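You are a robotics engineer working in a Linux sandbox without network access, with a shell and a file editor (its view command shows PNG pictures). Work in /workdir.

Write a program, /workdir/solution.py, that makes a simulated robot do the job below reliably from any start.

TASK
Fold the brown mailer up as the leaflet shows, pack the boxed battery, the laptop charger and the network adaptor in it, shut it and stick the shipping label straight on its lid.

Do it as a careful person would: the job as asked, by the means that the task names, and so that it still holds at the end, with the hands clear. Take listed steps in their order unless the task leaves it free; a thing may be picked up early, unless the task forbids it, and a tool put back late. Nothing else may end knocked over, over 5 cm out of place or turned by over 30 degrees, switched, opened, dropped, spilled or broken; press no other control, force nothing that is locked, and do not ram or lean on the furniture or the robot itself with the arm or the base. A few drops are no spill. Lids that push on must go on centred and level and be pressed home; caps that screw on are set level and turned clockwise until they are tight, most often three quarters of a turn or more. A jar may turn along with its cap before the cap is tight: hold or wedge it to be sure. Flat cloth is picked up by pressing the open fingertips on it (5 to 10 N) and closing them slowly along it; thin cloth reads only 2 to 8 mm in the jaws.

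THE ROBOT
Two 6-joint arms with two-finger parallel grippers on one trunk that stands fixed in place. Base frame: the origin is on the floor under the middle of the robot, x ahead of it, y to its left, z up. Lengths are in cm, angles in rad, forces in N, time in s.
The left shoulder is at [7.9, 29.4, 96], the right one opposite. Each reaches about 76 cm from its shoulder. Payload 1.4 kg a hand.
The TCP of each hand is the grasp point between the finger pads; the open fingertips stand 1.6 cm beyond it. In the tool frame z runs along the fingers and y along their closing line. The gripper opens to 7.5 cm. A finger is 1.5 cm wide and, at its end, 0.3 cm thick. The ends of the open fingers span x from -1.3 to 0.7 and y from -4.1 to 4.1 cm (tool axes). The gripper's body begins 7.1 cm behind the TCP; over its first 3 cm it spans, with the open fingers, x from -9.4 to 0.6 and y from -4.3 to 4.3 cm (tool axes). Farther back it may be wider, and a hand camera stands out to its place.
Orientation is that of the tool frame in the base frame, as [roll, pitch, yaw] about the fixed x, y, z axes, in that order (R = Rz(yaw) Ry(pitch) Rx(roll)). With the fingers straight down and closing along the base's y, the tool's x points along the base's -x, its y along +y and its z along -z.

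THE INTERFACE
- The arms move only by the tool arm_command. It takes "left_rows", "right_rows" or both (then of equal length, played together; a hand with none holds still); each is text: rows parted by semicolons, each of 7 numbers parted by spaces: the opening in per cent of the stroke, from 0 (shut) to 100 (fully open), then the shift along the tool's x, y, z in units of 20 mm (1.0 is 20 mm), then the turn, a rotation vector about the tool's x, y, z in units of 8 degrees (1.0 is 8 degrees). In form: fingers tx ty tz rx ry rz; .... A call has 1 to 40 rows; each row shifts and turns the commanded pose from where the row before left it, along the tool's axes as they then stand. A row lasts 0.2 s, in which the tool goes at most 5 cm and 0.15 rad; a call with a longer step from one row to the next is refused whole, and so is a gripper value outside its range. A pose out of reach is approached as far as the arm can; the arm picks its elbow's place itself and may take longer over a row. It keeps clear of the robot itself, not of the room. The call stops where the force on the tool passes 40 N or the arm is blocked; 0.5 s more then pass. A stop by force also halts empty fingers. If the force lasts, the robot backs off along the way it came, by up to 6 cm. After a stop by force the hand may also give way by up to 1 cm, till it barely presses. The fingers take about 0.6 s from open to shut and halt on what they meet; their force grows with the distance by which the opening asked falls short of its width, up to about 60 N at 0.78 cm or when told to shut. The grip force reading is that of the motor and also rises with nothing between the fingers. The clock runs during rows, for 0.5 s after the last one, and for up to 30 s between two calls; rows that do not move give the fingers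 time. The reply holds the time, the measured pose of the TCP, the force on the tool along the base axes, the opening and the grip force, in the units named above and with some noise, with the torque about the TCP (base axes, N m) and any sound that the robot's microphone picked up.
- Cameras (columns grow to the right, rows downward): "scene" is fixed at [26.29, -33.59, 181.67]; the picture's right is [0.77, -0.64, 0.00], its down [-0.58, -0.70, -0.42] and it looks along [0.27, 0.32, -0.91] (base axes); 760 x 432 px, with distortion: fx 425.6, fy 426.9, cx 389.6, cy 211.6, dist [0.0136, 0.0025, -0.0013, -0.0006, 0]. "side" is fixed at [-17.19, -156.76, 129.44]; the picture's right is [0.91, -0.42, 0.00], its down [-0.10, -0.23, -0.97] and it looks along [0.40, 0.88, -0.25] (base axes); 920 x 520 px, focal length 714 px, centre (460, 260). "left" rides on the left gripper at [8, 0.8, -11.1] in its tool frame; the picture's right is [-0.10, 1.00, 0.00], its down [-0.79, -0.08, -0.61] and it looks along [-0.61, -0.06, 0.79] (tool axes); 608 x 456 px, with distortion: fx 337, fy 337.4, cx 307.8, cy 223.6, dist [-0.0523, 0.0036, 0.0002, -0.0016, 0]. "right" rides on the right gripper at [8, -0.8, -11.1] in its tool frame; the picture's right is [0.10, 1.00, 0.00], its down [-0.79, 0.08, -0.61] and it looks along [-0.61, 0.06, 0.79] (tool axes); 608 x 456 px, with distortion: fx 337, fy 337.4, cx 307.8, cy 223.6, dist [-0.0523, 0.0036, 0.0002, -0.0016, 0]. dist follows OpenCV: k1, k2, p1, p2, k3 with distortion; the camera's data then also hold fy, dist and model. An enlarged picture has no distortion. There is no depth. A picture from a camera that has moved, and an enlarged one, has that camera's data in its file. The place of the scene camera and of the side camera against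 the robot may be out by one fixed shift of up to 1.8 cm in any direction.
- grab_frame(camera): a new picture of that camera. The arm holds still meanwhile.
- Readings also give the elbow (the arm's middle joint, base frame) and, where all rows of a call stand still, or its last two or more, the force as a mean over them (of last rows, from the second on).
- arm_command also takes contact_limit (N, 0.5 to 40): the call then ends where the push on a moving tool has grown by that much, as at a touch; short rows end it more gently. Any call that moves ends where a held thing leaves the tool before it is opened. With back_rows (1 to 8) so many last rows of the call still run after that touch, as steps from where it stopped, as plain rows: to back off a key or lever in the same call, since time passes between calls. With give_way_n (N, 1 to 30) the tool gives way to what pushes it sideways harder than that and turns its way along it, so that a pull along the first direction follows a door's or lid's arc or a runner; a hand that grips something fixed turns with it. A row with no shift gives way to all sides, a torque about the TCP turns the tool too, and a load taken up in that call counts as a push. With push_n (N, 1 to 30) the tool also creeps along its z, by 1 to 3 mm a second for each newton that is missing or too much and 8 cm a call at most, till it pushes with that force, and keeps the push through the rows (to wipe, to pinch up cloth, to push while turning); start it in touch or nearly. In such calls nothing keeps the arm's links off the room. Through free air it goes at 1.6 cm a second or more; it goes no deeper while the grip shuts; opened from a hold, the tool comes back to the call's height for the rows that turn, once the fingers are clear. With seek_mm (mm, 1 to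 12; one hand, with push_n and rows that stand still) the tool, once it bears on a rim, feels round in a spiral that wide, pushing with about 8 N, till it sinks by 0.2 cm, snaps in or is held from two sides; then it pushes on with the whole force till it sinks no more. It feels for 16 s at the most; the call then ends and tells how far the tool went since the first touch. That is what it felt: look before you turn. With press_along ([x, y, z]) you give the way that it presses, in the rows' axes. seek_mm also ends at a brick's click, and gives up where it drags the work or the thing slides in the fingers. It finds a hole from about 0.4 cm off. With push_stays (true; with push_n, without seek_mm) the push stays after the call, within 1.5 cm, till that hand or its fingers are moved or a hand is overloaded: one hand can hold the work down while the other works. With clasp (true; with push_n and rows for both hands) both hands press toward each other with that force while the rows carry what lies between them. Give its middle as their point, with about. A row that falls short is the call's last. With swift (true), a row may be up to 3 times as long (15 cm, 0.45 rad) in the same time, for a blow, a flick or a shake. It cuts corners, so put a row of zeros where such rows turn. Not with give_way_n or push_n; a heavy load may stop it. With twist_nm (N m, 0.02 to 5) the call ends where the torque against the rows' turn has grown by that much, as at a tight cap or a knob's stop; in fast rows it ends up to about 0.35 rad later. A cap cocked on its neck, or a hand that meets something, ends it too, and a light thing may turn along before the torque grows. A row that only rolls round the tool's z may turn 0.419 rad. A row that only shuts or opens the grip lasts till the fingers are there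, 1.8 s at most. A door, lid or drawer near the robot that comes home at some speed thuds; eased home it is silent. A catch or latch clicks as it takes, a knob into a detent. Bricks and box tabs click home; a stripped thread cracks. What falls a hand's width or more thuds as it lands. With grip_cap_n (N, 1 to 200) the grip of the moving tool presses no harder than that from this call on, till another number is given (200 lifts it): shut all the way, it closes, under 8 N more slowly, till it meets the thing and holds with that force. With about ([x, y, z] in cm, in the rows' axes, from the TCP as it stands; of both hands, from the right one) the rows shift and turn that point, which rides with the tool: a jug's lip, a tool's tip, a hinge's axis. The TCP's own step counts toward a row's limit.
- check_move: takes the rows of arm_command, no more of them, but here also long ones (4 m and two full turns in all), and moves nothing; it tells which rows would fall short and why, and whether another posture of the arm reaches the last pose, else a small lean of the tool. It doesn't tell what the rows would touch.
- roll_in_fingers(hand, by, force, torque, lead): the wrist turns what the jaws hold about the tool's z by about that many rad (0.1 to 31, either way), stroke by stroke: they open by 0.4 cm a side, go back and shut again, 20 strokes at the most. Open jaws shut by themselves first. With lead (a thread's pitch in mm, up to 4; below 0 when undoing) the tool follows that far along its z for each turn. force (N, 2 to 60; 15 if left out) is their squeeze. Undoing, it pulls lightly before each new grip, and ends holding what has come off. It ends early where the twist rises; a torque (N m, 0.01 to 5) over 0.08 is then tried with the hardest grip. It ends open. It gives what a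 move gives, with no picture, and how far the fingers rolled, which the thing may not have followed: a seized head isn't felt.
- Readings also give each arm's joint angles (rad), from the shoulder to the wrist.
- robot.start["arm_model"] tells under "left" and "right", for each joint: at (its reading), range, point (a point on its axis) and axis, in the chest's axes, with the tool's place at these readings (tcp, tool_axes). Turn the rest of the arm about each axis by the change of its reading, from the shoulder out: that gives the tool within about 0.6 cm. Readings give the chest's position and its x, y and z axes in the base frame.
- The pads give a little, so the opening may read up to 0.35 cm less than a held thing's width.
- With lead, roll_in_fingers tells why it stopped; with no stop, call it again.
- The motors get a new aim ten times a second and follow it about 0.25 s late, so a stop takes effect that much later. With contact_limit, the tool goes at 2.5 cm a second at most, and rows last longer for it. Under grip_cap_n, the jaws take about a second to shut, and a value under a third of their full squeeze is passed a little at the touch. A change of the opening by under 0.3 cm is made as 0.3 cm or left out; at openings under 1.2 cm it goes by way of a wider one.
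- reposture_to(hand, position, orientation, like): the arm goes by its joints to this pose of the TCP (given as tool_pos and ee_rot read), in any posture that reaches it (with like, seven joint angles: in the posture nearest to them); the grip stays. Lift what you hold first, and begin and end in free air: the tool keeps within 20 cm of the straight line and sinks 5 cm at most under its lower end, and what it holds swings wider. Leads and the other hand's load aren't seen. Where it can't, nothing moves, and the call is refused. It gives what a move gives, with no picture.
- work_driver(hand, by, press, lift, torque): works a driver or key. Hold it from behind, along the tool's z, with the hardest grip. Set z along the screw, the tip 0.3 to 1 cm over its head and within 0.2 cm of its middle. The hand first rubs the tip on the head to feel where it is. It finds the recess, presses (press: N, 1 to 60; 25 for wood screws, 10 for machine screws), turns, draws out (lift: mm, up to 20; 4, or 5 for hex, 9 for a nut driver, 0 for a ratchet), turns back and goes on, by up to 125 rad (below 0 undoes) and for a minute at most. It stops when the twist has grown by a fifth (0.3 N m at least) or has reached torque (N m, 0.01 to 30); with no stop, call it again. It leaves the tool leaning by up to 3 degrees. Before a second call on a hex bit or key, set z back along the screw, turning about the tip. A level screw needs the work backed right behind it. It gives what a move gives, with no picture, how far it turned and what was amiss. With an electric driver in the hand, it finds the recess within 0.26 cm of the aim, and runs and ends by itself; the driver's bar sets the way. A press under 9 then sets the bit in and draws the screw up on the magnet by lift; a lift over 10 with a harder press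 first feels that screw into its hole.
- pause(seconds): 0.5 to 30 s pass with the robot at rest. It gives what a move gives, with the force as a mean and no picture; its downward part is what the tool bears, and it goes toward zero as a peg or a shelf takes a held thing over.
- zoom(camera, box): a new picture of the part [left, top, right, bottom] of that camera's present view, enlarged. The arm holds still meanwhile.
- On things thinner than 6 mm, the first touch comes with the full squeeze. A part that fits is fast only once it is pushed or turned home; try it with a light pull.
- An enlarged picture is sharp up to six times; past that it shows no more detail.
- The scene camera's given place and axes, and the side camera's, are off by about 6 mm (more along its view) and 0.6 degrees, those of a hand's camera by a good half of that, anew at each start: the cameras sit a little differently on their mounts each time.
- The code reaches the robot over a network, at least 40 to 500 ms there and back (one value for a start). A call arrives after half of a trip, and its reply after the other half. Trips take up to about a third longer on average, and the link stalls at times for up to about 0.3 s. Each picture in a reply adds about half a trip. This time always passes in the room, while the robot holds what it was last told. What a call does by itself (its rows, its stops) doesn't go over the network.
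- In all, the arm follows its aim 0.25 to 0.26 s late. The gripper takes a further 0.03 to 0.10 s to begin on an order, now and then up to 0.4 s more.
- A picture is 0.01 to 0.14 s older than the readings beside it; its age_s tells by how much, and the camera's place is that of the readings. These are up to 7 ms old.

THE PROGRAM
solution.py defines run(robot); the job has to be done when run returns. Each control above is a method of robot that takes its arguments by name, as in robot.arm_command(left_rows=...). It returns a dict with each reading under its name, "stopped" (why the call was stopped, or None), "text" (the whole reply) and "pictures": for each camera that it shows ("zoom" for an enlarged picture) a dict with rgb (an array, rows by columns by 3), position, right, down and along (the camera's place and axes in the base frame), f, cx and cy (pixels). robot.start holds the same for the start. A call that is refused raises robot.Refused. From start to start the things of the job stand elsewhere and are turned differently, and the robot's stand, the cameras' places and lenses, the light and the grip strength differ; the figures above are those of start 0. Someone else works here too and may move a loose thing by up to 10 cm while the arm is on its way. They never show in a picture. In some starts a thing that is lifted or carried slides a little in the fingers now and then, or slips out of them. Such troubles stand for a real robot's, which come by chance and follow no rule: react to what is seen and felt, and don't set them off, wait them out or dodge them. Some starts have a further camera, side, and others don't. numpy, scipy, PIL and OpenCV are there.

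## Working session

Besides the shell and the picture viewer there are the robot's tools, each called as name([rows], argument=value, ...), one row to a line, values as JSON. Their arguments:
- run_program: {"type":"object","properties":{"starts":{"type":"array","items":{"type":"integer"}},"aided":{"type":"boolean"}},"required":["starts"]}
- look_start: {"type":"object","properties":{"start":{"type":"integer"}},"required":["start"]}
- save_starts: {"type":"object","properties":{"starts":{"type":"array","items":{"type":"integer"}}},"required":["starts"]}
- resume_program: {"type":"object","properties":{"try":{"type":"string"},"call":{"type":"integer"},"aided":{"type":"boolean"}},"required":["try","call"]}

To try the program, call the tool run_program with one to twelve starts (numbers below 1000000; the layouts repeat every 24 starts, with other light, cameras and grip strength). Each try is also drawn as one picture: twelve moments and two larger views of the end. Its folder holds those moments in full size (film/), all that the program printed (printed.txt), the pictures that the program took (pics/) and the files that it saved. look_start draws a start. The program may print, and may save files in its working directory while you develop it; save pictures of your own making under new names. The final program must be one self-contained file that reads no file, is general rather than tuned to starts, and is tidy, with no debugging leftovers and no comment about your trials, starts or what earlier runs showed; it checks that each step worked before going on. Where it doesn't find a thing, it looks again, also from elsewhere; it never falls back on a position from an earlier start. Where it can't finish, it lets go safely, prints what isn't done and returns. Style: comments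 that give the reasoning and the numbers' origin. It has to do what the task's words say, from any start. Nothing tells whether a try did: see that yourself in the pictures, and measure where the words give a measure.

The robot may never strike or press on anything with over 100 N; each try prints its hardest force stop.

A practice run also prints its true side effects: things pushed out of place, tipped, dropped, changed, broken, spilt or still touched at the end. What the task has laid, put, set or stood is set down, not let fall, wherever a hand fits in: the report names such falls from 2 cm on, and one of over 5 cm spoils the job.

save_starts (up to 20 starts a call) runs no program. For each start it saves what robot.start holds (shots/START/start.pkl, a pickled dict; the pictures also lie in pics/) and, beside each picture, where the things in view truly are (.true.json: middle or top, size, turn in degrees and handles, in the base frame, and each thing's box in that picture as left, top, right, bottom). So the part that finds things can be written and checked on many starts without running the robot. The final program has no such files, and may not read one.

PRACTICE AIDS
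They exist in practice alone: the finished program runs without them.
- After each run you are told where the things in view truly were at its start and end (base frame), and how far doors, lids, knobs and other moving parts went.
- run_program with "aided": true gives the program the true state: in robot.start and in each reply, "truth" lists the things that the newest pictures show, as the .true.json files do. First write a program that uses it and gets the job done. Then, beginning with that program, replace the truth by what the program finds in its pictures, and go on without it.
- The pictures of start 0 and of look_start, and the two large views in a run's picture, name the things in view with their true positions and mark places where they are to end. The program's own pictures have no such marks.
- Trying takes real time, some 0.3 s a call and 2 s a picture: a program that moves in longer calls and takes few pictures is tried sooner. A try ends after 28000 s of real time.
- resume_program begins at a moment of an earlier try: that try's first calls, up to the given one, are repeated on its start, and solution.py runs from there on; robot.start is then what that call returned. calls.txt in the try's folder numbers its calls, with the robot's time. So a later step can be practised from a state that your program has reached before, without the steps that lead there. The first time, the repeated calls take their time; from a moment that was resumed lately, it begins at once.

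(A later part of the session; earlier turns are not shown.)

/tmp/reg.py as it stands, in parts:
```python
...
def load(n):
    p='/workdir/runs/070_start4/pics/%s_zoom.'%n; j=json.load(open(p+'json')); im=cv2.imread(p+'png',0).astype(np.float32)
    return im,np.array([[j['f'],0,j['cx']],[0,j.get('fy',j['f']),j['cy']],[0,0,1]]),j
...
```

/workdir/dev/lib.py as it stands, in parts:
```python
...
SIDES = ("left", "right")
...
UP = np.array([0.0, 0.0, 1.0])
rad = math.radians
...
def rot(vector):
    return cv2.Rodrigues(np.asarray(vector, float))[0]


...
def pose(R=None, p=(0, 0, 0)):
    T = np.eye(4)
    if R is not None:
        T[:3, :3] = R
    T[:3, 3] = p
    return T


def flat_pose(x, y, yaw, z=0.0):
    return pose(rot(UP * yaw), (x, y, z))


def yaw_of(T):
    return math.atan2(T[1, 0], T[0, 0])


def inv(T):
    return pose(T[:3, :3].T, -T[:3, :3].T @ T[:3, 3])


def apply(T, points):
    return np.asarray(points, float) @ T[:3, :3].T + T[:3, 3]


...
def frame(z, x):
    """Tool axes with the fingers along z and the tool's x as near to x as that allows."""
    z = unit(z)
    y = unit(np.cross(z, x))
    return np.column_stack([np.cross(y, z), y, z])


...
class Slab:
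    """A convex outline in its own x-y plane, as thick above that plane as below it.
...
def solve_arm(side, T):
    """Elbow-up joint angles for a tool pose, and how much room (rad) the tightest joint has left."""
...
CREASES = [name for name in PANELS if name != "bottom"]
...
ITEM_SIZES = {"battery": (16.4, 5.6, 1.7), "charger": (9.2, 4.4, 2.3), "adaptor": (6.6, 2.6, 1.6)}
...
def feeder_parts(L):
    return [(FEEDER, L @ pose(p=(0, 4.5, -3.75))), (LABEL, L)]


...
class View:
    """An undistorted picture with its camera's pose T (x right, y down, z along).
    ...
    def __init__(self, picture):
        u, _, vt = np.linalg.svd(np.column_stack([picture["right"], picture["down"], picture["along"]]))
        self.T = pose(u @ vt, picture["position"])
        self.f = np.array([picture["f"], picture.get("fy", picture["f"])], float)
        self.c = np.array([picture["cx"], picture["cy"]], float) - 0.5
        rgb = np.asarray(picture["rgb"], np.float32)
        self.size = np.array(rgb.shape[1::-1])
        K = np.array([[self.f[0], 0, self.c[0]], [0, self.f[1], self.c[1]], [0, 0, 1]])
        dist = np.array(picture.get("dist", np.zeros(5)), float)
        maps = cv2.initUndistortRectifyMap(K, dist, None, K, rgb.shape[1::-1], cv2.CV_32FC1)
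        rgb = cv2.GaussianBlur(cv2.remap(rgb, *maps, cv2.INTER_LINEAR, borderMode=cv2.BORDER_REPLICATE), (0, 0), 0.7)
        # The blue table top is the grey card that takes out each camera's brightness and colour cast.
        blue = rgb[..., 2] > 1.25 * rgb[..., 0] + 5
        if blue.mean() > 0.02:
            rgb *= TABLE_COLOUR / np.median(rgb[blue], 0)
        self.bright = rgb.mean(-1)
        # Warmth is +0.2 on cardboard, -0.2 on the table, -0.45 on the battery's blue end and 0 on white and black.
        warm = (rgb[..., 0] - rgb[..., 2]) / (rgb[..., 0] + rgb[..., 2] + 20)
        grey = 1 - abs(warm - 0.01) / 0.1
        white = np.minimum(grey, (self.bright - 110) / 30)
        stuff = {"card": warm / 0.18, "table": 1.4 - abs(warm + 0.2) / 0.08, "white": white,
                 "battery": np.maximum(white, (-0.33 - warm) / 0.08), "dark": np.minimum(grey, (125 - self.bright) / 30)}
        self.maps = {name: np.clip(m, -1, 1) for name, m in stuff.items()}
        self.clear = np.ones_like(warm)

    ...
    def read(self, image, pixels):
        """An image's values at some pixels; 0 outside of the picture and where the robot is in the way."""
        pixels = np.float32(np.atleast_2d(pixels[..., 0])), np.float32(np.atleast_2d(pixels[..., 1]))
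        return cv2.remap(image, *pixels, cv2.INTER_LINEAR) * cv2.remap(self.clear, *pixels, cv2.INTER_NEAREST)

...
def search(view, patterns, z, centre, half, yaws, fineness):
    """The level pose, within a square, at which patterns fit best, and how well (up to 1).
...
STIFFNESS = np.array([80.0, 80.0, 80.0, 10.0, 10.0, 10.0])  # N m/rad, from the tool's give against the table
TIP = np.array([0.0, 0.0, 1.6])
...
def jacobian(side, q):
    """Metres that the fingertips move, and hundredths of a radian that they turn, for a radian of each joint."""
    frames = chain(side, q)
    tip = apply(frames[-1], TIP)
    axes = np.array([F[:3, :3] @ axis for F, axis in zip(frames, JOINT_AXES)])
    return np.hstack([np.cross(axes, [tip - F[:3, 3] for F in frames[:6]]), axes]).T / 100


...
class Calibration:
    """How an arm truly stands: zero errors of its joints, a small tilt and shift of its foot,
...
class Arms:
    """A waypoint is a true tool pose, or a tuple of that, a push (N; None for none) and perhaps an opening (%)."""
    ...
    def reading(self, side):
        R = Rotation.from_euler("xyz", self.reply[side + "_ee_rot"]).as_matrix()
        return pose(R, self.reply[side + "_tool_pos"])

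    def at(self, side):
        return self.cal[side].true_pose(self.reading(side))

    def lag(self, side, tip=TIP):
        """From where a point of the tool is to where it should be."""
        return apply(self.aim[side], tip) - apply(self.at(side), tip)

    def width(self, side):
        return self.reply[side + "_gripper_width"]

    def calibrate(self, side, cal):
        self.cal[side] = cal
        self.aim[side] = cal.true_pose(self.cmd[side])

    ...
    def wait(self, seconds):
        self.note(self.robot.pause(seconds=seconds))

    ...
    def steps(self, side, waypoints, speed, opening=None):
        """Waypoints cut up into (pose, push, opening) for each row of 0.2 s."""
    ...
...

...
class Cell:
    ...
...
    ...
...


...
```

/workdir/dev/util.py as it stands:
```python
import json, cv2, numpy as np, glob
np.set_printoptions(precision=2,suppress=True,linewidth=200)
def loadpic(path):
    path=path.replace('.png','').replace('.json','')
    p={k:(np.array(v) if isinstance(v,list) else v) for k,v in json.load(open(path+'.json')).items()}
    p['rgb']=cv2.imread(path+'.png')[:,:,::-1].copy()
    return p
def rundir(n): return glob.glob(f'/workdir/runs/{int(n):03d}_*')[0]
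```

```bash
                todo = [{**idle, **step} for step in todo[done:]]
                self.cmd = {s: self.reading(s) for s in SIDES}
            else:
                for s in SIDES:
                    self.relax(s)
                raise Halted(stopped)

    def move(self, side, waypoints, speed=15, opening=None, **options):
        self.play({side: self.steps(side, waypoints, speed, opening)}, **options)

    def move_both(self, waypoints_of, speed=15, opening=None):
        self.play({s: self.steps(s, waypoints_of(s), speed, opening) for s in SIDES})

    def set_opening(self, side, opening, rows=3, **options):
        self.move(side, [(self.aim[side], self.push[side])] * rows, opening=opening, **options)

    def balls(self, side):
        """Where the arm is now."""
        return arm_balls(side, solve_arm(side, self.at(side))[0], hand_balls(side, self.width(side) / STROKE))
E
cat > src/40_cell.py <<'E'


# ---------------------------------------------------------------------------
# The work cell: what is known to lie where, looking at it, and getting round it
# ---------------------------------------------------------------------------
def home_pose(side, y=40):
    """High up in front of the arm's own shoulder, where it hides little of the table."""
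    return pose(frame([0.2, 0, -1], [-1, 0, 0]), (26, y if side == "left" else -y, 100))


class Cell:
    def __init__(self, robot):
        self.robot, self.arms = robot, Arms(robot)
        self.rng = np.random.default_rng(0)
        self.overhead = View(robot.start["pictures"]["scene"])
        self.overhead_error = np.zeros(6)
        self.table = (20.0, 90.0, -60.0, 60.0)  # least and greatest x and y
        self.B, self.angles = None, dict.fromkeys(CREASES, 0.0)
        self.items, self.label, self.leaflet = {}, None, []

    # ----- pictures -----
    def overhead_pose(self, given, error):
        return shifted(about(given[:3, 3], error[:3]), error[3:]) @ given

    def mask_robot(self, view, own=None):
        for side in SIDES:
            upper = placed(chain(side, solve_arm(side, self.arms.at(side))[0])[1], UPPER_ARM)
            view.hide(np.vstack([self.arms.balls(side), upper]) + (0, 0, 0, 0.1 if side == own else 0.6))
        if own:
            view.clear[round(view.size[1] * 0.72):] = 0  # the gripper's rails
        return view

    def look_down(self, points=None):
        """A picture from the scene camera, enlarged to these points."""
        if points is None:
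            view = View(self.robot.grab_frame(camera="scene")["pictures"]["scene"])
        else:
            pixels = self.overhead.project(points, self.overhead_pose(self.overhead.T, self.overhead_error))
            low = np.clip(pixels.min(0) - 8, 0, self.overhead.size - 40)
            high = np.clip(pixels.max(0) + 8, low + 40, self.overhead.size)
            view = View(self.robot.zoom(camera="scene", box=[*low.tolist(), *high.tolist()])["pictures"]["zoom"])
        view.given = view.T
        view.T = self.overhead_pose(view.given, self.overhead_error)
        return self.mask_robot(view)

    def look_from(self, side):
        """A picture from a hand's camera, once the arm has come to rest."""
        self.arms.wait(0.5)
        view = View(self.robot.grab_frame(camera=side)["pictures"][side])
        view.given, view.reading = view.T, self.arms.reading(side)
        view.T = self.arms.cal[side].camera_pose(view.reading, view.given)
        return self.mask_robot(view, side)

    # ----- keeping clear -----
    def fixtures(self):
        return self.leaflet + ([] if self.label is None else feeder_parts(self.label))

    def obstacles(self, without=()):
        parts = [(block(200, 200, 2), pose(p=(110, 0, TABLE_Z - 1)))] + self.fixtures()
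        if self.B is not None and "mailer" not in without:
            parts += mailer_parts(self.B, self.angles)
        return planes_of(parts + [p for name, T in self.items.items() if name not in without for p in item_parts(name, T)])

    def clearance(self, side, opening, without=(), load=None, alone=False):
        """A function that tells how far the arm stays from everything, given its joint angles."""
        planes, other = self.obstacles(without), self.arms.balls(OTHER[side])
        hand = np.vstack([hand_balls(side, opening)] + ([] if load is None else [load]))

        def gap(q):
            balls = arm_balls(side, q, hand)
            # Walls and furniture may stand right beside the table.
            room = min((balls[:, 1] - balls[:, 3]).min() - self.table[2], self.table[3] - (balls[:, 1] + balls[:, 3]).max())
            return min(gaps(balls, planes).min(), gap_to_trunk(balls) + 1, room + 6,
                       np.inf if alone else gap_between(balls, other) - 0.5)
        return gap

    def go(self, side, T, opening=None, margin=2.5, speed=22, without=(), load=None):
        """Through free air to a pose, along straight lines in joint space, which never leave the arm's reach."""
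        opening = self.arms.opening[side] if opening is None else opening
        gap, start = self.clearance(side, opening, without, load), self.arms.aim[side]
        ends = [solve_arm(side, E)[0] for E in (start, T)]
        if solve_arm(side, T)[1] < 0:
            raise Trouble("the %s hand can't reach its work" % side)
        tight = [gap(q) for q in ends]

        def free(q):
            # Close to either end the way may be as narrow as that end is.
            return gap(q) > min(margin, *(g - 0.3 + 0.15 * np.linalg.norm((q - e) * LEVERS) for g, e in zip(tight, ends)))

        def line(a, b, step):
            return np.linspace(a, b, math.ceil(np.linalg.norm((b - a) * LEVERS) / step) + 1)[1:]

        nodes = list(ends)
        for E, d in itertools.product((start, T), (3, 7, 14)):
            for way in (UP, -E[:3, 2], UP - E[:3, 2], (-1, 0, 1), (0, 1 if side == "left" else -1, 0.5)):
                nodes.append(solve_arm(side, shifted(E, unit(way) * d))[0])
        nodes.append(solve_arm(side, home_pose(side))[0])
        route = None
        for extra in (0, 80):
            nodes += [nodes[self.rng.integers(len(nodes))] + self.rng.normal(0, 8, 6) / LEVERS for _ in range(extra)]
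            nodes = ends + [q for q in nodes[2:] if solve_arm(side, chain(side, q)[-1])[1] > 0.1 and free(q)]
            route = route or cheapest_route(nodes, LEVERS, lambda a, b: all(map(free, line(a, b, 1.5))))
        if route is None:
            raise Trouble("the %s hand finds no free way" % side)
        waypoints = []
        for a, b in zip(route, route[1:]):
            # The arm cuts corners, so it rests for a row at each.
            waypoints += [chain(side, q)[-1] for q in (*line(a, b, speed * 0.19), b)]
        self.arms.move(side, waypoints + [T], speed, opening, carrying=load is not None)
        if np.linalg.norm(self.arms.lag(side)) > 2:
            self.arms.relax(side)
            raise Halted("the %s hand did not get where it was sent" % side)
E
cat > src/45_survey.py <<'E'


# ---------------------------------------------------------------------------
# Finding the things, and calibrating the cameras and arms on the flat blank
# ---------------------------------------------------------------------------
TABLE_MIDDLE = (50.0, 0.0)
ITEM_STUFF = {"battery": "battery", "charger": "dark", "adaptor": "white"}


def corners_of(parts):
    return np.vstack([apply(T, slab.corners) for slab, T in parts])


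def blank_parts(x):
    return mailer_parts(flat_pose(*x, TABLE_Z), {})


def level(T):
    return np.array([T[0, 3], T[1, 3], yaw_of(T)])


def cover(view, parts):
    """Leave out of a picture what is explained already."""
    for slab, T in parts:
        hull = cv2.convexHull(np.int32(np.clip(view.project(apply(T, slab.corners)), -4000, 4000)))
        for stuff in ("white", "battery", "dark"):
            cv2.fillConvexPoly(view.maps[stuff], hull, -1)
            cv2.polylines(view.maps[stuff], [hull], True, -1, math.ceil(view.scale(T[:3, 3])))


def patches(mask, least):
    """Row and column of each pixel in the patches that have so many pixels or more."""
    _, labels, stats, _ = cv2.connectedComponentsWithStats(np.uint8(mask))
    return np.argwhere(mask & (stats[:, cv2.CC_STAT_AREA] >= least)[labels])


def find_table(cell, view):
    blue = cv2.morphologyEx(np.uint8(view.plan("table", TABLE_Z, TABLE_MIDDLE, 75, 3) > 0), cv2.MORPH_OPEN, np.ones((5, 5)))
    points = patches(blue > 0, 1500) / 3 - 75 + TABLE_MIDDLE
    if not len(points):
        raise Trouble("the table is not in view")
    (x0, y0), (x1, y1) = np.percentile(points, (0.3, 99.7), axis=0)
    cell.table = (x0, x1, y0, y1)
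    # The standing leaflet is the one large white patch; all that it hides counts as taken.
    x, y = np.mgrid[-150:151, -150:151] / 2 + np.reshape(TABLE_MIDDLE, (2, 1, 1))
    white = (view.plan("white", TABLE_Z, TABLE_MIDDLE, 75, 2) > 0) & (x > x0 + 15) & (x < x1) & (y > y0 + 3) & (y < y1 - 3)
    white = cv2.morphologyEx(np.uint8(white), cv2.MORPH_CLOSE, np.ones((2, 2)))
    points = patches(white > 0, 700) / 2 - 75 + TABLE_MIDDLE
    cell.leaflet = []
    if len(points):
        hull = cv2.convexHull(np.float32(points))
        outline = next(o for o in (cv2.approxPolyDP(hull, e, True) for e in (0.7, 1.5, 3, 9)) if len(o) <= 12)
        cell.leaflet = [(Slab(outline[:, 0], 30), pose(p=UP * (TABLE_Z + 15)))]


def find_blank(view):
    pattern = [("card", [slab.outline for slab in SLABS.values()])]
    x, _ = search(view, pattern, TABLE_Z, TABLE_MIDDLE, 40, np.radians(np.arange(0, 360, 4)), 1.5)
    x, _ = fit_outline([view], blank_parts, "card", x, (2, 2, 0.1), (2.5, 1.2, 0.6))
    return flat_pose(*x, TABLE_Z) if view.agreement(blank_parts(x), "card", 0.6)[0] > 70 else None


def find_label(view, centre=TABLE_MIDDLE, half=55):
    """The white square that juts out from the dark feeder."""
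    beside = [np.array([(s * 4.2, -1), (s * 6, -1), (s * 6, 10.4), (s * 4.2, 10.4)]) for s in (1, -1)]
    behind = np.array([(-6, 4.2), (6, 4.2), (6, 10.4), (-6, 10.4)])
    x, score = search(view, [("white", [LABEL.outline]), ("dark", beside + [behind])], LABEL_Z, centre, half,
                      np.radians(np.arange(0, 360, 6)), 2)

    def model(y):
        return [(LABEL, flat_pose(*y, LABEL_Z))]

    x, _ = fit_outline([view], model, "white", x, (1, 1, 0.1), (0.9, 0.5, 0.4))
    return flat_pose(*x, LABEL_Z) if score > 0.3 and view.agreement(model(x), "white", 0.35)[0] > 18 else None


def find_item(view, name, centre=TABLE_MIDDLE, half=55, z=TABLE_Z):
    stuff, slab = ITEM_STUFF[name], ITEM_SLABS[name]
    x, score = search(view, [(stuff, [slab.outline])], z + ITEM_SIZES[name][2] * 0.7, centre, half,
                      np.radians(np.arange(0, 180, 6)), 3)

    def model(y):
        return item_parts(name, flat_pose(*y, z))

    x, _ = fit_outline([view], model, stuff, x, (1, 1, 0.15), (1.0, 0.6, 0.5))
    good, share = view.agreement(model(x), stuff, 0.4)
    return flat_pose(*x, z) if score > 0.45 and share > 0.45 and good > len(slab.rim) * 0.4 else None


def survey(cell, view, names):
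    """Note where a picture of the whole table shows the label and the named items."""
    x0, x1, y0, y1 = cell.table
    top = view.project([(x0, y0, TABLE_Z), (x1, y0, TABLE_Z), (x1, y1, TABLE_Z), (x0, y1, TABLE_Z)])
    if cell.label is None:
        cell.label = find_label(view)
    off_table = cv2.fillConvexPoly(np.ones_like(view.clear), np.int32(top), 0) > 0
    for stuff in ITEM_STUFF.values():
        view.maps[stuff][off_table] = -1
    cover(view, [(Slab(slab.outline, 0.1), pose(p=UP * TABLE_Z)) for slab, _ in cell.leaflet])
    cover(view, [] if cell.label is None else feeder_parts(cell.label))
    for name in ITEM_SIZES:
        T = find_item(view, name) if name in names else None
        if T is not None:
            cell.items[name] = T
        if name in cell.items:
            cover(view, item_parts(name, cell.items[name]))


def stand_aside(cell, y):
    for side in sorted(SIDES, key=lambda s: -abs(cell.arms.aim[s][1, 3])):
        cell.go(side, home_pose(side, y), speed=25)


def look_round(cell):
    """Find everything, moving the arms about until they hide nothing."""
    cell.B, cell.items, cell.label = None, {}, None
    for y in (40, 18, 50, 29):
        stand_aside(cell, y)
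        view = cell.look_down()
        if cell.B is None:
            find_table(cell, view)
            cell.B = find_blank(view)
        survey(cell, view, set(ITEM_SIZES) - set(cell.items))
        if cell.B is not None and cell.label is not None and len(cell.items) == len(ITEM_SIZES):
            return
    missing = ["blank"] * (cell.B is None) + ["label"] * (cell.label is None) + [n for n in ITEM_SIZES if n not in cell.items]
    raise Trouble("not found: " + ", ".join(missing))


def calibration_poses(cell, side, count):
    """Hand poses that look at the blank from near by and differ in every joint as much as they can."""
    gap, found, rng = cell.clearance(side, 0), [], cell.rng
    for _ in range(4000):
        turn = rng.uniform(-2.2, 2.2)
        R = frame([rng.uniform(-0.7, 1.0), rng.uniform(-1.0, 1.0), -1], [-math.cos(turn), -math.sin(turn), 0])
        sight = R @ unit([-0.45, 0, 0.89])  # the middle of what the fingers leave free of the picture
        target = apply(cell.B, (rng.uniform(-8, 8), rng.uniform(0, 12), 0))
        T = pose(R, target - sight * rng.uniform(26, 40) - R @ (8, 0, -11.1))
        q, room = solve_arm(side, T)
        if sight[2] < -0.65 and room > 0.2 and gap(q) > 6:
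            found.append(q)
        if len(found) == 120:
            break
    if len(found) < count:
        raise Trouble("the %s hand can't look at the blank" % side)
    chosen = [found[0]]
    while len(chosen) < count:
        chosen.append(found[cdist(found, chosen).min(1).argmax()])
    tour = [solve_arm(side, cell.arms.aim[side])[0]]
    while chosen:
        tour.append(chosen.pop(cdist([tour[-1]], chosen, "chebyshev").argmin()))
    return [chain(side, q)[-1] for q in tour[1:]]


def sight_blank(view, B):
    """The blank's outline in a picture whose camera may be several degrees off; None if it doesn't show well."""
    def model(x):
        return mailer_parts(shifted(about(view.T[:3, 3], x[:3]), x[3:]) @ B, {})

    x, _ = fit_outline([view], model, "card", np.zeros(6), [rad(4)] * 3 + [1.5] * 3, (5, 4, 3, 2, 1, 0.5, 0.3))
    good, share = view.agreement(model(x), "card")
    return view.sightings(model(x), "card", 0.25) if good > 45 and share > 0.4 else None


def calibrate(cell):
    """The blank is a large flat target of known shape that all three cameras see. Fitting every picture of it
    at once ties both arms and the scene camera to each other and to the table top."""
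    def from_above():
        view = cell.look_down(corners_of(mailer_parts(cell.B, {})))
        return "scene", view, sight_blank(view, cell.B)

    shots = [from_above()]
    for side in SIDES:
        for T in calibration_poses(cell, side, 8):
            cell.go(side, T, 0, margin=4, speed=25)
            view = cell.look_from(side)
            shots.append((side, view, sight_blank(view, cell.B)))
        cell.go(side, home_pose(side), speed=25)
    shots.append(from_above())
    shots = [shot for shot in shots if shot[2] is not None]
    taken = [shot[0] for shot in shots]
    if taken.count("scene") < 2 or min(map(taken.count, SIDES)) < 5:
        raise Trouble("the blank did not show well enough to calibrate")

    def residuals(x):
        parts, cal = blank_parts(x[:3]), {"left": Calibration("left", x[9:26]), "right": Calibration("right", x[26:])}
        return np.concatenate([view.misfit(seen, parts, cell.overhead_pose(view.given, x[3:9]) if camera == "scene"
                                           else cal[camera].camera_pose(view.reading, view.given))
                               for camera, view, seen in shots])

    x = prior = np.concatenate([level(cell.B), np.zeros(40)])
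    sigma = np.concatenate([(5, 5, 0.2), [rad(0.5)] * 3, [0.9] * 3, Calibration.SPREAD, Calibration.SPREAD])
    for scale in (3, 0.5, 0.15, 0.08):
        x, _ = adjust(residuals, x, prior, sigma, scale, 2)
    # If someone has moved the blank meanwhile, no one place of it fits all the pictures.
    errors = np.split(abs(residuals(x)), np.cumsum([len(seen[0]) for _, _, seen in shots])[:-1])
    if max(map(np.median, errors)) > 0.25:
        raise Trouble("the pictures of the blank don't agree")
    cell.B, cell.overhead_error = flat_pose(*x[:3], TABLE_Z), x[3:9]
    cell.arms.calibrate("left", Calibration("left", x[9:26]))
    cell.arms.calibrate("right", Calibration("right", x[26:]))
    return errors
E
cat > /tmp/t1.py <<'E'
from util import *; from lib import *; import time,pickle
def T_(k):
    T={}
    for c in ('scene','side','left','right'):
        for t in json.load(open(f'/workdir/shots/{k}/pics/000_{c}.true.json'))['things']: T.setdefault(t['name'],t)
    return T
class F: pass
for k in range(24):
    r=F(); r.start=pickle.load(open(f'/workdir/shots/{k}/start.pkl','rb')); r.grab_frame=lambda camera:r.start
    t0=time.time(); c=Cell(r); v=c.look_down(); find_table(c,v); c.B=find_blank(v); survey(c,v,ITEM_SIZES); T=T_(k); s=''
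    for n,X,m in (('brown mailer',c.B,360),('shipping label',c.label,360),('boxed battery',c.items.get('battery'),180),('laptop charger',c.items.get('charger'),180),('network adaptor',c.items.get('adaptor'),180)):
        s+=' |      --       ' if X is None else ' | %4.1f %4.1f %4.0f'%(*(X[:2,3]-T[n]['centre'][:2]),(np.degrees(yaw_of(X))-T[n]['yaw']+m/2)%m-m/2)
    print('%2d'%k,s,np.round(c.table),np.round([c.leaflet[0][0].outline.min(0)]) if c.leaflet else None,'%.1f'%(time.time()-t0))
E
python3 build.py; dev/py /tmp/t1.py
```

```text
{"position":[11.31,-9.11,215.48],"right":[0.2789,-0.9603,0.0],"down":[-0.9127,-0.2651,-0.311],"along":[0.2987,0.0867,-0.9504],"f":2665.3,"cx":402.3,"cy":-9.0,"age_s":0.08}
{"position":[11.31,-9.11,215.48],"right":[0.2789,-0.9603,0.0],"down":[-0.9127,-0.2651,-0.311],"along":[0.2987,0.0867,-0.9504],"f":586.1,"cx":389.6,"cy":211.6,"fy":587.8,"dist":[0.0136,0.0025,-0.0013,-0.0006,0],"model":"radial","age_s":0.083}
 0  | -1.5  0.9    1 | -1.1  0.7    0 | -1.5  2.6   -0 |      --        | -1.6  0.8    3 [ 29.  98. -57.  64.] [[76.  9.]] 0.3
 1  | -0.4 -0.2    0 | -0.4 -0.2   -2 |      --        |      --        | 32.4 61.1  -32 [ 25.  94. -63.  56.] [[70. 12.]] 0.3
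 2  | -0.5 -0.6   -0 | -0.7 -0.2    3 | -0.5 -1.0    0 | -0.7 -1.1   -1 | -0.6 -0.5    1 [ 30.  99. -58.  60.] [[76. 16.]] 0.3
 3  | -0.7  0.5    1 | -0.5  1.4    4 | -1.1 -0.0    0 | -0.8  0.6    1 | -0.5  1.0   -1 [ 30.  98. -56.  61.] [[72.  6.]] 0.3
 4  |  0.3  0.1   -0 |  0.1  0.3   -0 |      --        |      --        |  0.3  0.3   -1 [ 31.  99. -52.  66.] [[70. 11.]] 0.3
 5  | -1.6 -0.1    0 | -1.4  0.5    0 | -1.8 -0.4    1 |      --        | -1.2  0.2    1 [ 29.  97. -62.  56.] [[76.  2.]] 0.3
 6  | -0.7  0.2   -1 | -1.0  0.6   -0 | -0.6 -0.1   -0 | -0.0 -0.2   -1 | -0.8  0.4   -3 [ 35. 103. -57.  61.] [[76. 17.]] 0.3
 7  | -0.2  0.9   -1 | -0.8  0.8   -1 |  0.0  0.6   -0 | -0.3  0.3   -0 | -0.5  0.9    2 [ 35. 104. -57.  62.] [[82.  9.]] 0.3
 8  | -1.1  1.3   -0 |      --        | -1.1  1.8    0 |      --        | -1.4  1.6   -2 [ 19.  89. -55.  63.] [[58. 16.]] 0.3
 9  | -0.7 -0.2    0 | -0.5 -0.1    0 | -0.6  0.5    1 |      --        | -0.5 -0.0    1 [ 25.  93. -57.  61.] [[68. 12.]] 0.3
10  |  0.6  0.2   -0 |  0.3  0.2   -1 |  0.2  1.1    0 |  0.5 -0.2   -1 | -0.2  0.3    0 [ 25.  95. -57.  63.] [[70.  6.]] 0.3
11  | -0.3  0.6    0 | -0.3  0.8   -0 | -0.2  0.7    0 |      --        |      --        [ 21.  89. -61.  57.] [[68. 10.]] 0.3
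12  |  2.2  0.4    0 |  2.1  0.9    2 |  2.9  0.0    0 |  1.8  0.1    0 |  2.2  1.1   -0 [ 32. 102. -66.  52.] [[80.  3.]] 0.3
13  | -0.9 -1.0   -0 | -1.3 -0.5   -0 |      --        | -0.9 -1.3   -1 | -1.0 -0.8   -0 [ 25.  93. -68.  50.] [[66.  4.]] 0.3
14  | -0.7 -0.3    0 | -1.0 -0.1   -1 |      --        |      --        | 12.0 78.9  -70 [ 25.  94. -58.  61.] [[70. 16.]] 0.3
15  |  0.0  0.2    1 | -0.1 -0.6   -1 | -0.1  0.2    0 | -0.4  0.2   -1 |      --        [ 25.  95. -53.  67.] [[71. 24.]] 0.3
16  |  0.3 -0.2   -0 |  0.0  0.6    2 |  0.6  0.0    0 |  0.7 -0.9   -3 |  0.2  0.1    2 [ 26.  94. -67.  51.] [[70.  6.]] 0.3
17  | -0.5 -0.8   -0 | -0.8 -0.6    1 | -0.5 -0.8    0 | -1.0 -1.2   -0 | -0.5 -0.8    5 [ 25.  94. -53.  65.] [[67. 20.]] 0.3
18  | -0.1  0.0    0 |      --        |      --        |      --        |      --        [ 20.  89. -67.  51.] [[59.  6.]] 0.3
19  |  0.3 -0.9    0 | -0.1 -0.4   -0 |  0.5 -1.1    0 |  0.6 -0.7   -1 |  0.1 -0.7    2 [ 26.  94. -68.  50.] [[68.  2.]] 0.3
20  |  0.1  0.1   -1 | -0.3  0.5    2 |  0.4 -0.3   -2 |  0.3 -1.0   -1 |  0.2  0.7   -1 [ 26.  85. -67.  51.] [[67.  6.]] 0.3
21  |  2.3  0.8    0 |  2.9  0.7    1 |  1.8  0.7   -1 |  2.4  1.2    1 |  2.6  0.3   -0 [ 37. 107. -62.  57.] [[82.  9.]] 0.3
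22  |  0.1  1.4   -1 | -0.1  0.5    0 | -0.1  1.4    0 |      --        | -0.1  0.8   -0 [ 20.  90. -66.  53.] [[66.  2.]] 0.3
23  | -1.1 -0.1    0 | -1.1  0.1   -3 |      --        |      --        | -0.9  0.1   -0 [ 24.  93. -68.  51.] [[72. -6.]] 0.3
```

```bash
cd /workdir; cat > /tmp/t2.py <<'E'
from util import *; from lib import *; import time,pickle
class F: pass
ims=[]
for k in (8,5):
    r=F(); r.start=pickle.load(open(f'/workdir/shots/{k}/start.pkl','rb')); r.grab_frame=lambda camera:r.start
    c=Cell(r); v=c.look_down(); im=r.start['pictures']['scene']['rgb'][:,:,::-1]
    m=np.dstack([v.maps['table'],v.maps['white'],v.maps['dark']]).clip(0,1)*255*(.4+.6*v.clear[...,None])
    ims.append(np.hstack([im,m.astype('u1')]))
cv2.imwrite('pics/sheet.png',np.vstack(ims))
E
dev/py /tmp/t2.py
```

```text
(no output)
```

View /workdir/pics/sheet.png

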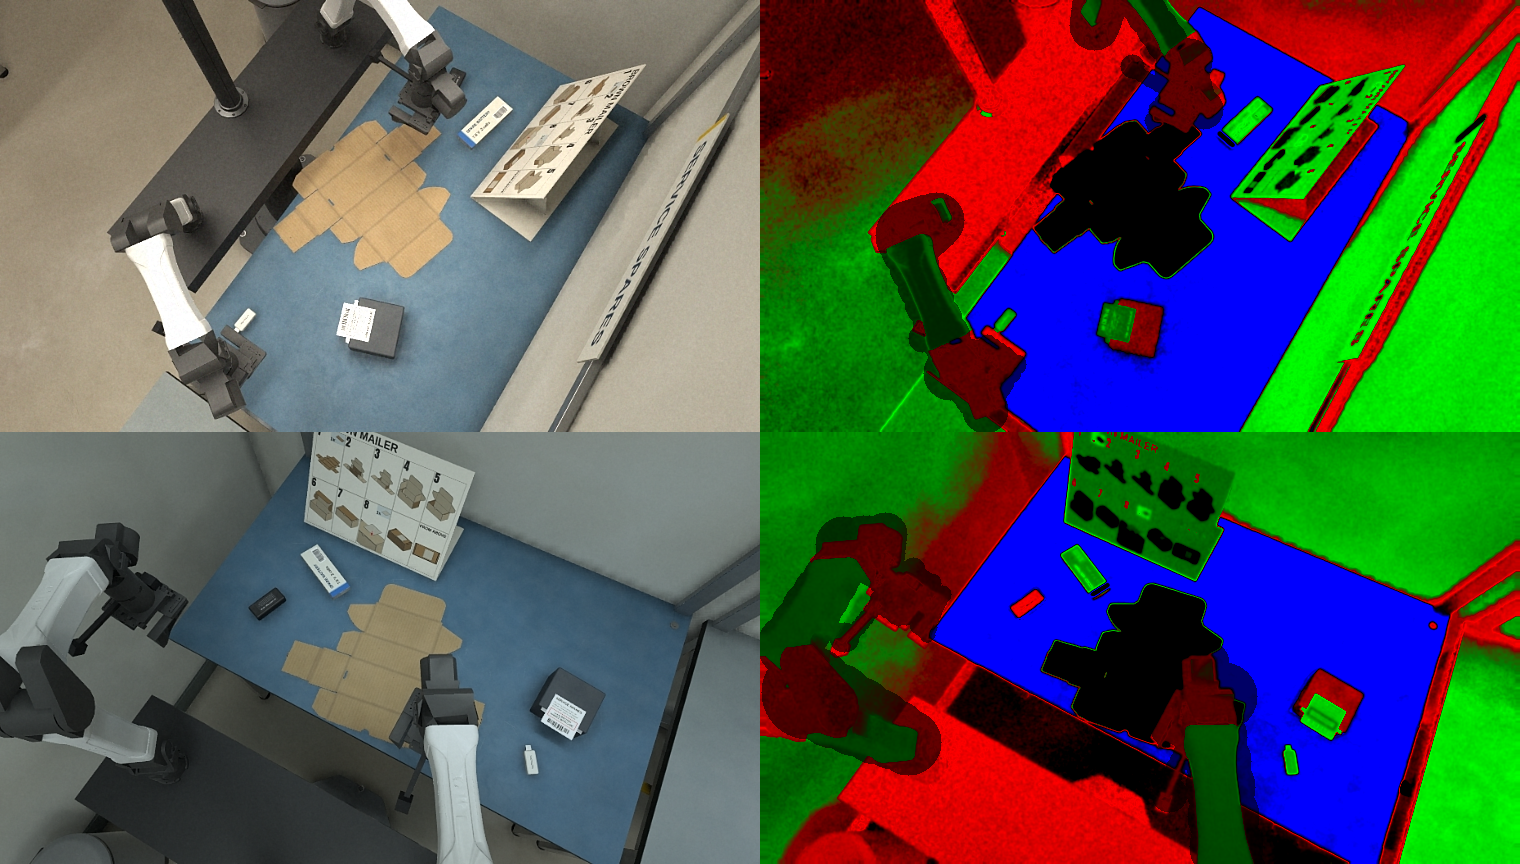

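```bash
cd /workdir; python3 - <<'E'
s=open('src/28_vision.py').read()
s=s.replace('''grey = 1 - abs(warm - 0.01) / 0.1''','''grey = (0.105 - abs(warm)) / 0.045''')
s=s.replace('''"card": warm / 0.18, "table": 1.4 - abs(warm + 0.2) / 0.08''','''"card": warm / 0.16, "table": (0.11 - abs(warm + 0.21)) / 0.05''')
s=s.replace('(-0.33 - warm) / 0.08','(-0.31 - warm) / 0.05')
open('src/28_vision.py','w').write(s)
s=open('src/45_survey.py').read()
s=s.replace('''    if cell.label is None:
        cell.label = find_label(view)
''','''    if cell.label is None:
        cell.label = find_label(view)
    if cell.label is None:
        return
''').replace("cover(view, [] if cell.label is None else feeder_parts(cell.label))","cover(view, feeder_parts(cell.label))")
s=s.replace('''        T = find_item(view, name) if name in names else None
''','''        # A half hidden battery would pass for the adaptor.
        T = find_item(view, name) if name in names and (name != "adaptor" or "battery" in cell.items) else None
''')
open('src/45_survey.py','w').write(s)
s=open('src/40_cell.py').read()
s=s.replace("0.1 if side == own else 0.6","0.1 if side == own else 0.8")
open('src/40_cell.py','w').write(s)
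E
python3 build.py; dev/py /tmp/t1.py | grep -e '--' | cut -c1-100
rm exp/*; cat > exp/dbg.py <<'E'
import pickle,base64,builtins,time,traceback,zlib
np.set_printoptions(precision=1,suppress=True,linewidth=220)
def log(*a):
    with open('log.txt','a') as f: builtins.print(*a,file=f)
def print(*a): builtins.print(*a); log('PRINT',*a)
RESUME={}
TR={}; TRN={}
NAMES={'battery':'boxed battery','charger':'laptop charger','adaptor':'network adaptor','label':'shipping label'}
LONG={n:{'front':'front wall','back':'back wall','flap':'tuck flap'}.get(n,n.replace('outer','outer wall').replace('inner','inner wall').replace(' top',' wall top').replace('wing','lid wing')) for n in CREASES}
class Counting:
    def __init__(s,robot): s._r=robot; s.n=0; s.start=robot.start; s.Refused=robot.Refused; s.pics=0; s.note(robot.start)
    def note(s,r):
        for t in r.get('truth',()):
            n=t['name'].replace('brown mailer ',''); TR[n]=t; TRN[n]=s.n
    def __getattr__(s,name):
        f=getattr(s._r,name)
        def g(**k):
            r=f(**k); s.n+=1; s.note(r); s.pics+=name in('zoom','grab_frame'); s.last=r
            m=re.search('heard[^\n]*',r['text'])
            if m: log('   ',s.n,m.group(0)[:40])
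            if r.get('stopped') and 'left the tool' not in r['stopped']: log('   STOP',s.n,r['stopped'][:110])
            m=re.search('[^\n]*short[^\n]*',r['text'])
            if m: log('   SHORT',s.n,m.group(0)[:160])
            return r
        return g
DEV={'G':np.eye(4)}
def true_pose_of(n,z=74.):
    t=TR[NAMES.get(n,n)]; return DEV['G']@flat_pose(*t['centre'][:2],rad(t['yaw']),z)
def true_box(): return true_pose_of('brown mailer')
def true_angles():
    A={n:TR[LONG[n]]['now'] for n in CREASES if LONG[n] in TR}; Bt=inv(DEV['G'])@true_box()
    for w,sg in (('front',-1),('back',1)):
        best=TRN.get(LONG[w],-1)
        for sd,k in (('left',-1),('right',1)):
            n='%s %s ear'%(sd,w)
            if TRN.get(n,-1)>best and TRN[n]==TRN['brown mailer']:
                best=TRN[n]; a=np.array(TR[n]['axis'])@Bt[:3,:3]*(-k)*sg; A[w]=math.degrees(math.atan2(a[2],a[1]*sg))
        if w=='back' and TRN.get('lid',-1)>best and TRN['lid']==TRN['brown mailer']:
            p=apply(inv(Bt),TR['lid']['pivot']); A[w]=math.degrees(math.atan2(p[2]-.15,p[1]-4.9))
    return A
def perr(T,U,m=360):
    d=inv(U)@T; return '%.1f %.1f %.1f'%(d[0,3],d[1,3],(math.degrees(yaw_of(d))+m/2)%m-m/2)
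def pp(T): return '%.1f %.1f %.0f'%(T[0,3],T[1,3],math.degrees(yaw_of(T)))
def short(n): return ''.join(w[0] for w in n.split())+('l' if n=='flap' else '')
def angs(A): return ' '.join('%s%.0f'%(short(n),v) for n,v in A.items() if abs(v)>2)
def felt(arms,side):
    q=solve_arm(side,arms.reading(side))[0]; tq=(solve_arm(side,arms.cmd[side])[0]-q)*STIFFNESS; w=1/np.array([.3,.3,.3,.07,.07,.07])
    return np.linalg.lstsq(jacobian(side,q)[:3].T*w[:,None],tq*w,rcond=None)[0]
def say(c,side,tag='',tip=TIP):
    a=c.arms; Rb=c.B[:3,:3]
    log('  ',tag,side[0],apply(inv(c.B)@a.at(side),tip),'lag',a.lag(side,tip)@Rb,'F',(felt(a,side)@Rb).round(),'w%.2f'%a.width(side),'|',perr(true_box(),c.B) if TR else '',TR['brown mailer']['tilt'] or '' if TR else '',angs(true_angles()) if TR else '')
def signature(r): return (round(r['clock'],1),)+tuple(np.round(r['left_tool_pos'],1))
def save_state(c,done):
    d={k:v for k,v in c.__dict__.items() if k not in('robot','arms','overhead','rng')}; a={k:v for k,v in c.arms.__dict__.items() if k not in('robot','reply')}
    a['cal']={s:k.x for s,k in a['cal'].items()}; d['leaflet']=[(s.outline,T) for s,T in c.leaflet]
    o={k:getattr(c.overhead,k) for k in('T','f','c','size')}
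    pickle.dump(dict(cell=d,arms=a,over=o,done=done,n=c.robot.n,TR=TR,TRN=TRN,DEV=DEV,pos=c.arms.reply['left_tool_pos']+c.arms.reply['right_tool_pos']),open('state_%s.pkl'%done,'wb'))
def steps_run(robot,steps):
    robot=Counting(robot); first=0; names=[n for n,_ in steps]
    pos=np.array(robot.start.get('left_tool_pos',[0]*3)+robot.start.get('right_tool_pos',[0]*3))
    sts=[pickle.loads(zlib.decompress(base64.b64decode(b))) for b in RESUME.values()] if robot.start.get('clock',1)>0.5 else []
    if sts:
        st=min(sts,key=lambda s:np.abs(pos-s['pos']).sum()); c=Cell.__new__(Cell); c.__dict__.update(st['cell']); c.robot=robot; c.rng=np.random.default_rng(0)
        c.leaflet=[(Slab(o,30),T) for o,T in c.leaflet]; c.overhead=View.__new__(View); c.overhead.__dict__.update(st['over'])
        a=c.arms=Arms.__new__(Arms); a.__dict__.update(st['arms']); a.robot=robot; a.reply=robot.start; a.cal={s:Calibration(s,x) for s,x in a.cal.items()}
        robot.n=st['n']; TR.update(st['TR']); TRN.update(st['TRN']); DEV.update(st['DEV']); first=names.index(st['done'])+1
    else: c=Cell(robot)
    DEV['t0']=time.process_time()
    for n,f in steps[first:]:
        try: f(c)
        except Exception as e:
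            log('FAIL',n,repr(e) if isinstance(e,Trouble) else traceback.format_exc()[-700:]); break
        c.arms.wait(.5); save_state(c,n)
        log('==',n,'n%d t%.0f p%d cpu%.0f'%(robot.n,c.arms.reply['clock'],robot.pics,time.process_time()-DEV['t0']),pp(c.B),angs(true_angles()) if TR else '')
    return c
def d_cal(c):
    look_round(c); e=calibrate(c); log('  cal',np.array([np.median(x)*100 for x in e]).round(),[len(x) for x in e][:9])
    if TR:
        DEV['G']=c.B@inv(true_box()); log('  gauge',perr(c.B,inv(DEV['G'])@c.B),'table',np.array(c.table))
    for s in SIDES: x=c.arms.cal[s].x; log('  ',s,np.degrees(x[:8]),x[8:11],np.degrees(x[11:14]),x[14:])
E
cat > exp/a.py <<'E'
def d_items(c):
    c.items={}; c.label=None; stand_aside(c,40); v=c.look_down(); survey(c,v,ITEM_SIZES); s=''
    for n,T in list(c.items.items()):
        v=c.look_down(T[:3,3]+[(-14,-14,0),(14,14,0),(14,-14,0),(-14,14,0)]); U=find_item(v,n,T[:2,3],6)
        s+=' %s %s / %s;'%(n,perr(T,true_pose_of(n),180),U is not None and perr(U,true_pose_of(n),180))
    T=c.label; v=c.look_down(T[:3,3]+[(-14,-14,0),(14,14,0),(14,-14,0),(-14,14,0)]); U=find_label(v,T[:2,3],6)
    log(s,'label',perr(T,true_pose_of('label')),'/',U is not None and perr(U,true_pose_of('label')))
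def d_drag(c):
    a=c.arms; mid=apply(c.B,(0,6,0))
    def P(s,d,z,k=0): return pose(frame([.3,-.45*(1 if s=='left' else -1),-1],[-1,0,0]),(0,0,0))
    def W(s,turn,z,d=0):
        R=frame([.35,-.4*(1 if s=='left' else -1),-1],[-.3,1 if s=='left' else -1,0]); p=mid+rot(UP*rad(turn))@(0,7 if s=='left' else -7,z)+(d,0,0); return pose(R,p-R@TIP)
    for s in SIDES: c.go(s,W(s,0,3),0)
    for z in (1.2,.9,.6,.3,0,-.3,-.6):
        a.move_both(lambda s:[W(s,0,z)],3); log('   z',z,*['%.2f %.1f'%(apply(a.at(s),TIP)[2]-74,felt(a,s)[2]) for s in SIDES])
    for f in (4,9):
        a.move_both(lambda s:[(W(s,0,.3),UP*-f)],3); B0=true_box()
        a.move_both(lambda s:[(W(s,0,.3,-5),UP*-f)],4); log('  drag',f,(true_box()[:3,3]-B0[:3,3]),a.lag('left'),a.lag('right'),felt(a,'left')); B0=true_box()
        a.move_both(lambda s:[(W(s,t,.3,-5),UP*-f) for t in (7,14,20)],4); log('  turn',f,perr(true_box(),B0),a.lag('left'),a.lag('right'))
        a.move_both(lambda s:[(W(s,0,.3),UP*-f)],4)
    a.move_both(lambda s:[W(s,0,.3),W(s,0,6)],4)
def run(robot): steps_run(robot,[('cal',d_cal),('items',d_items),('drag',d_drag)])
E
cat > build.py <<'E'
import sys,glob,base64,pickle,zlib
txt=''.join(open(p).read() for p in sorted(glob.glob('/workdir/src/*.py')))
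open('/workdir/dev/lib.py','w').write(txt)
for e in sys.argv[1:]:
    if ':' in e:
        r,s=e.split(':'); r,*k=r.split('.'); d=glob.glob('/workdir/runs/%03d_start%s'%(int(r),k[0] if k else '*'))[0]; b=open(f'{d}/state_{s}.pkl','rb').read()
        txt+='\nRESUME[%r]=%r\n'%(e,base64.b64encode(zlib.compress(b))); print('resume',d.split('/')[-1],'call',pickle.loads(b)['n'])
    else: txt+='\n\n'+open(e).read()
open('/workdir/solution.py','w').write(txt); compile(txt,'s','exec')
E
cat > dev/log <<'E'
#!/bin/bash
# log [width] [grep pattern] [run]
cd /workdir; r=${3:-$(ls runs | sort | tail -1 | cut -d_ -f1)}
for d in $(ls -d runs/${r}_* | sort -t t -k3 -n); do echo "## $(basename $d)"; cat $d/log.txt | grep -E -e "${2:-.}" | sed 's/  */ /g; s/\[ /[/g; s/ \]/]/g; s/\. / /g; s/\.\]/]/g' | cut -c1-${1:-200}; done
E
python3 build.py exp/dbg.py exp/a.py
```

```text
 0  | -1.5  0.9    1 | -1.1  0.7   -2 | -1.5  2.5   -0 |      --        | -1.7  1.1    2 [ 29.  98. 
 1  | -0.4 -0.2    0 | -0.2  0.2    5 |      --        |      --        |      --        [ 25.  94. 
 4  |  0.3  0.1   -0 |  0.1  0.3   -0 |      --        |      --        |      --        [ 31.  99. 
 5  | -1.6 -0.1    0 | -1.4  0.6    0 | -1.7 -0.4    1 |      --        | -1.2  0.2    0 [ 29.  97. 
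 9  | -0.7 -0.2    0 | -0.5 -0.1    0 | -1.1 -0.1    1 |      --        | -0.7 -0.1    1 [ 25.  93. 
11  | -0.3  0.6    0 | -0.1  0.8    1 | -0.2  0.7   -0 |      --        |      --        [ 21.  89. 
13  | -0.9 -1.0   -0 | -1.3 -0.5   -0 |      --        | -0.8 -1.3   -1 |      --        [ 25.  93. 
14  | -0.7 -0.3    0 | -1.0 -0.1   -1 |      --        |      --        |      --        [ 25.  93. 
15  |  0.0  0.2    1 | -0.1 -0.0   -1 | -0.1  0.2   -1 | -0.4 -0.3   -1 |      --        [ 25.  94. 
18  | -0.1  0.0    0 |      --        |      --        |      --        |      --        [ 20.  89. 
22  |  0.1  1.4   -1 | -0.1  0.4    0 | -0.1  1.4    0 |      --        |  0.0  0.8   -0 [ 20.  90. 
23  | -1.1 -0.1    0 | -1.0  0.1   -4 |      --        |      --        |      --        [ 24.  93. 
```

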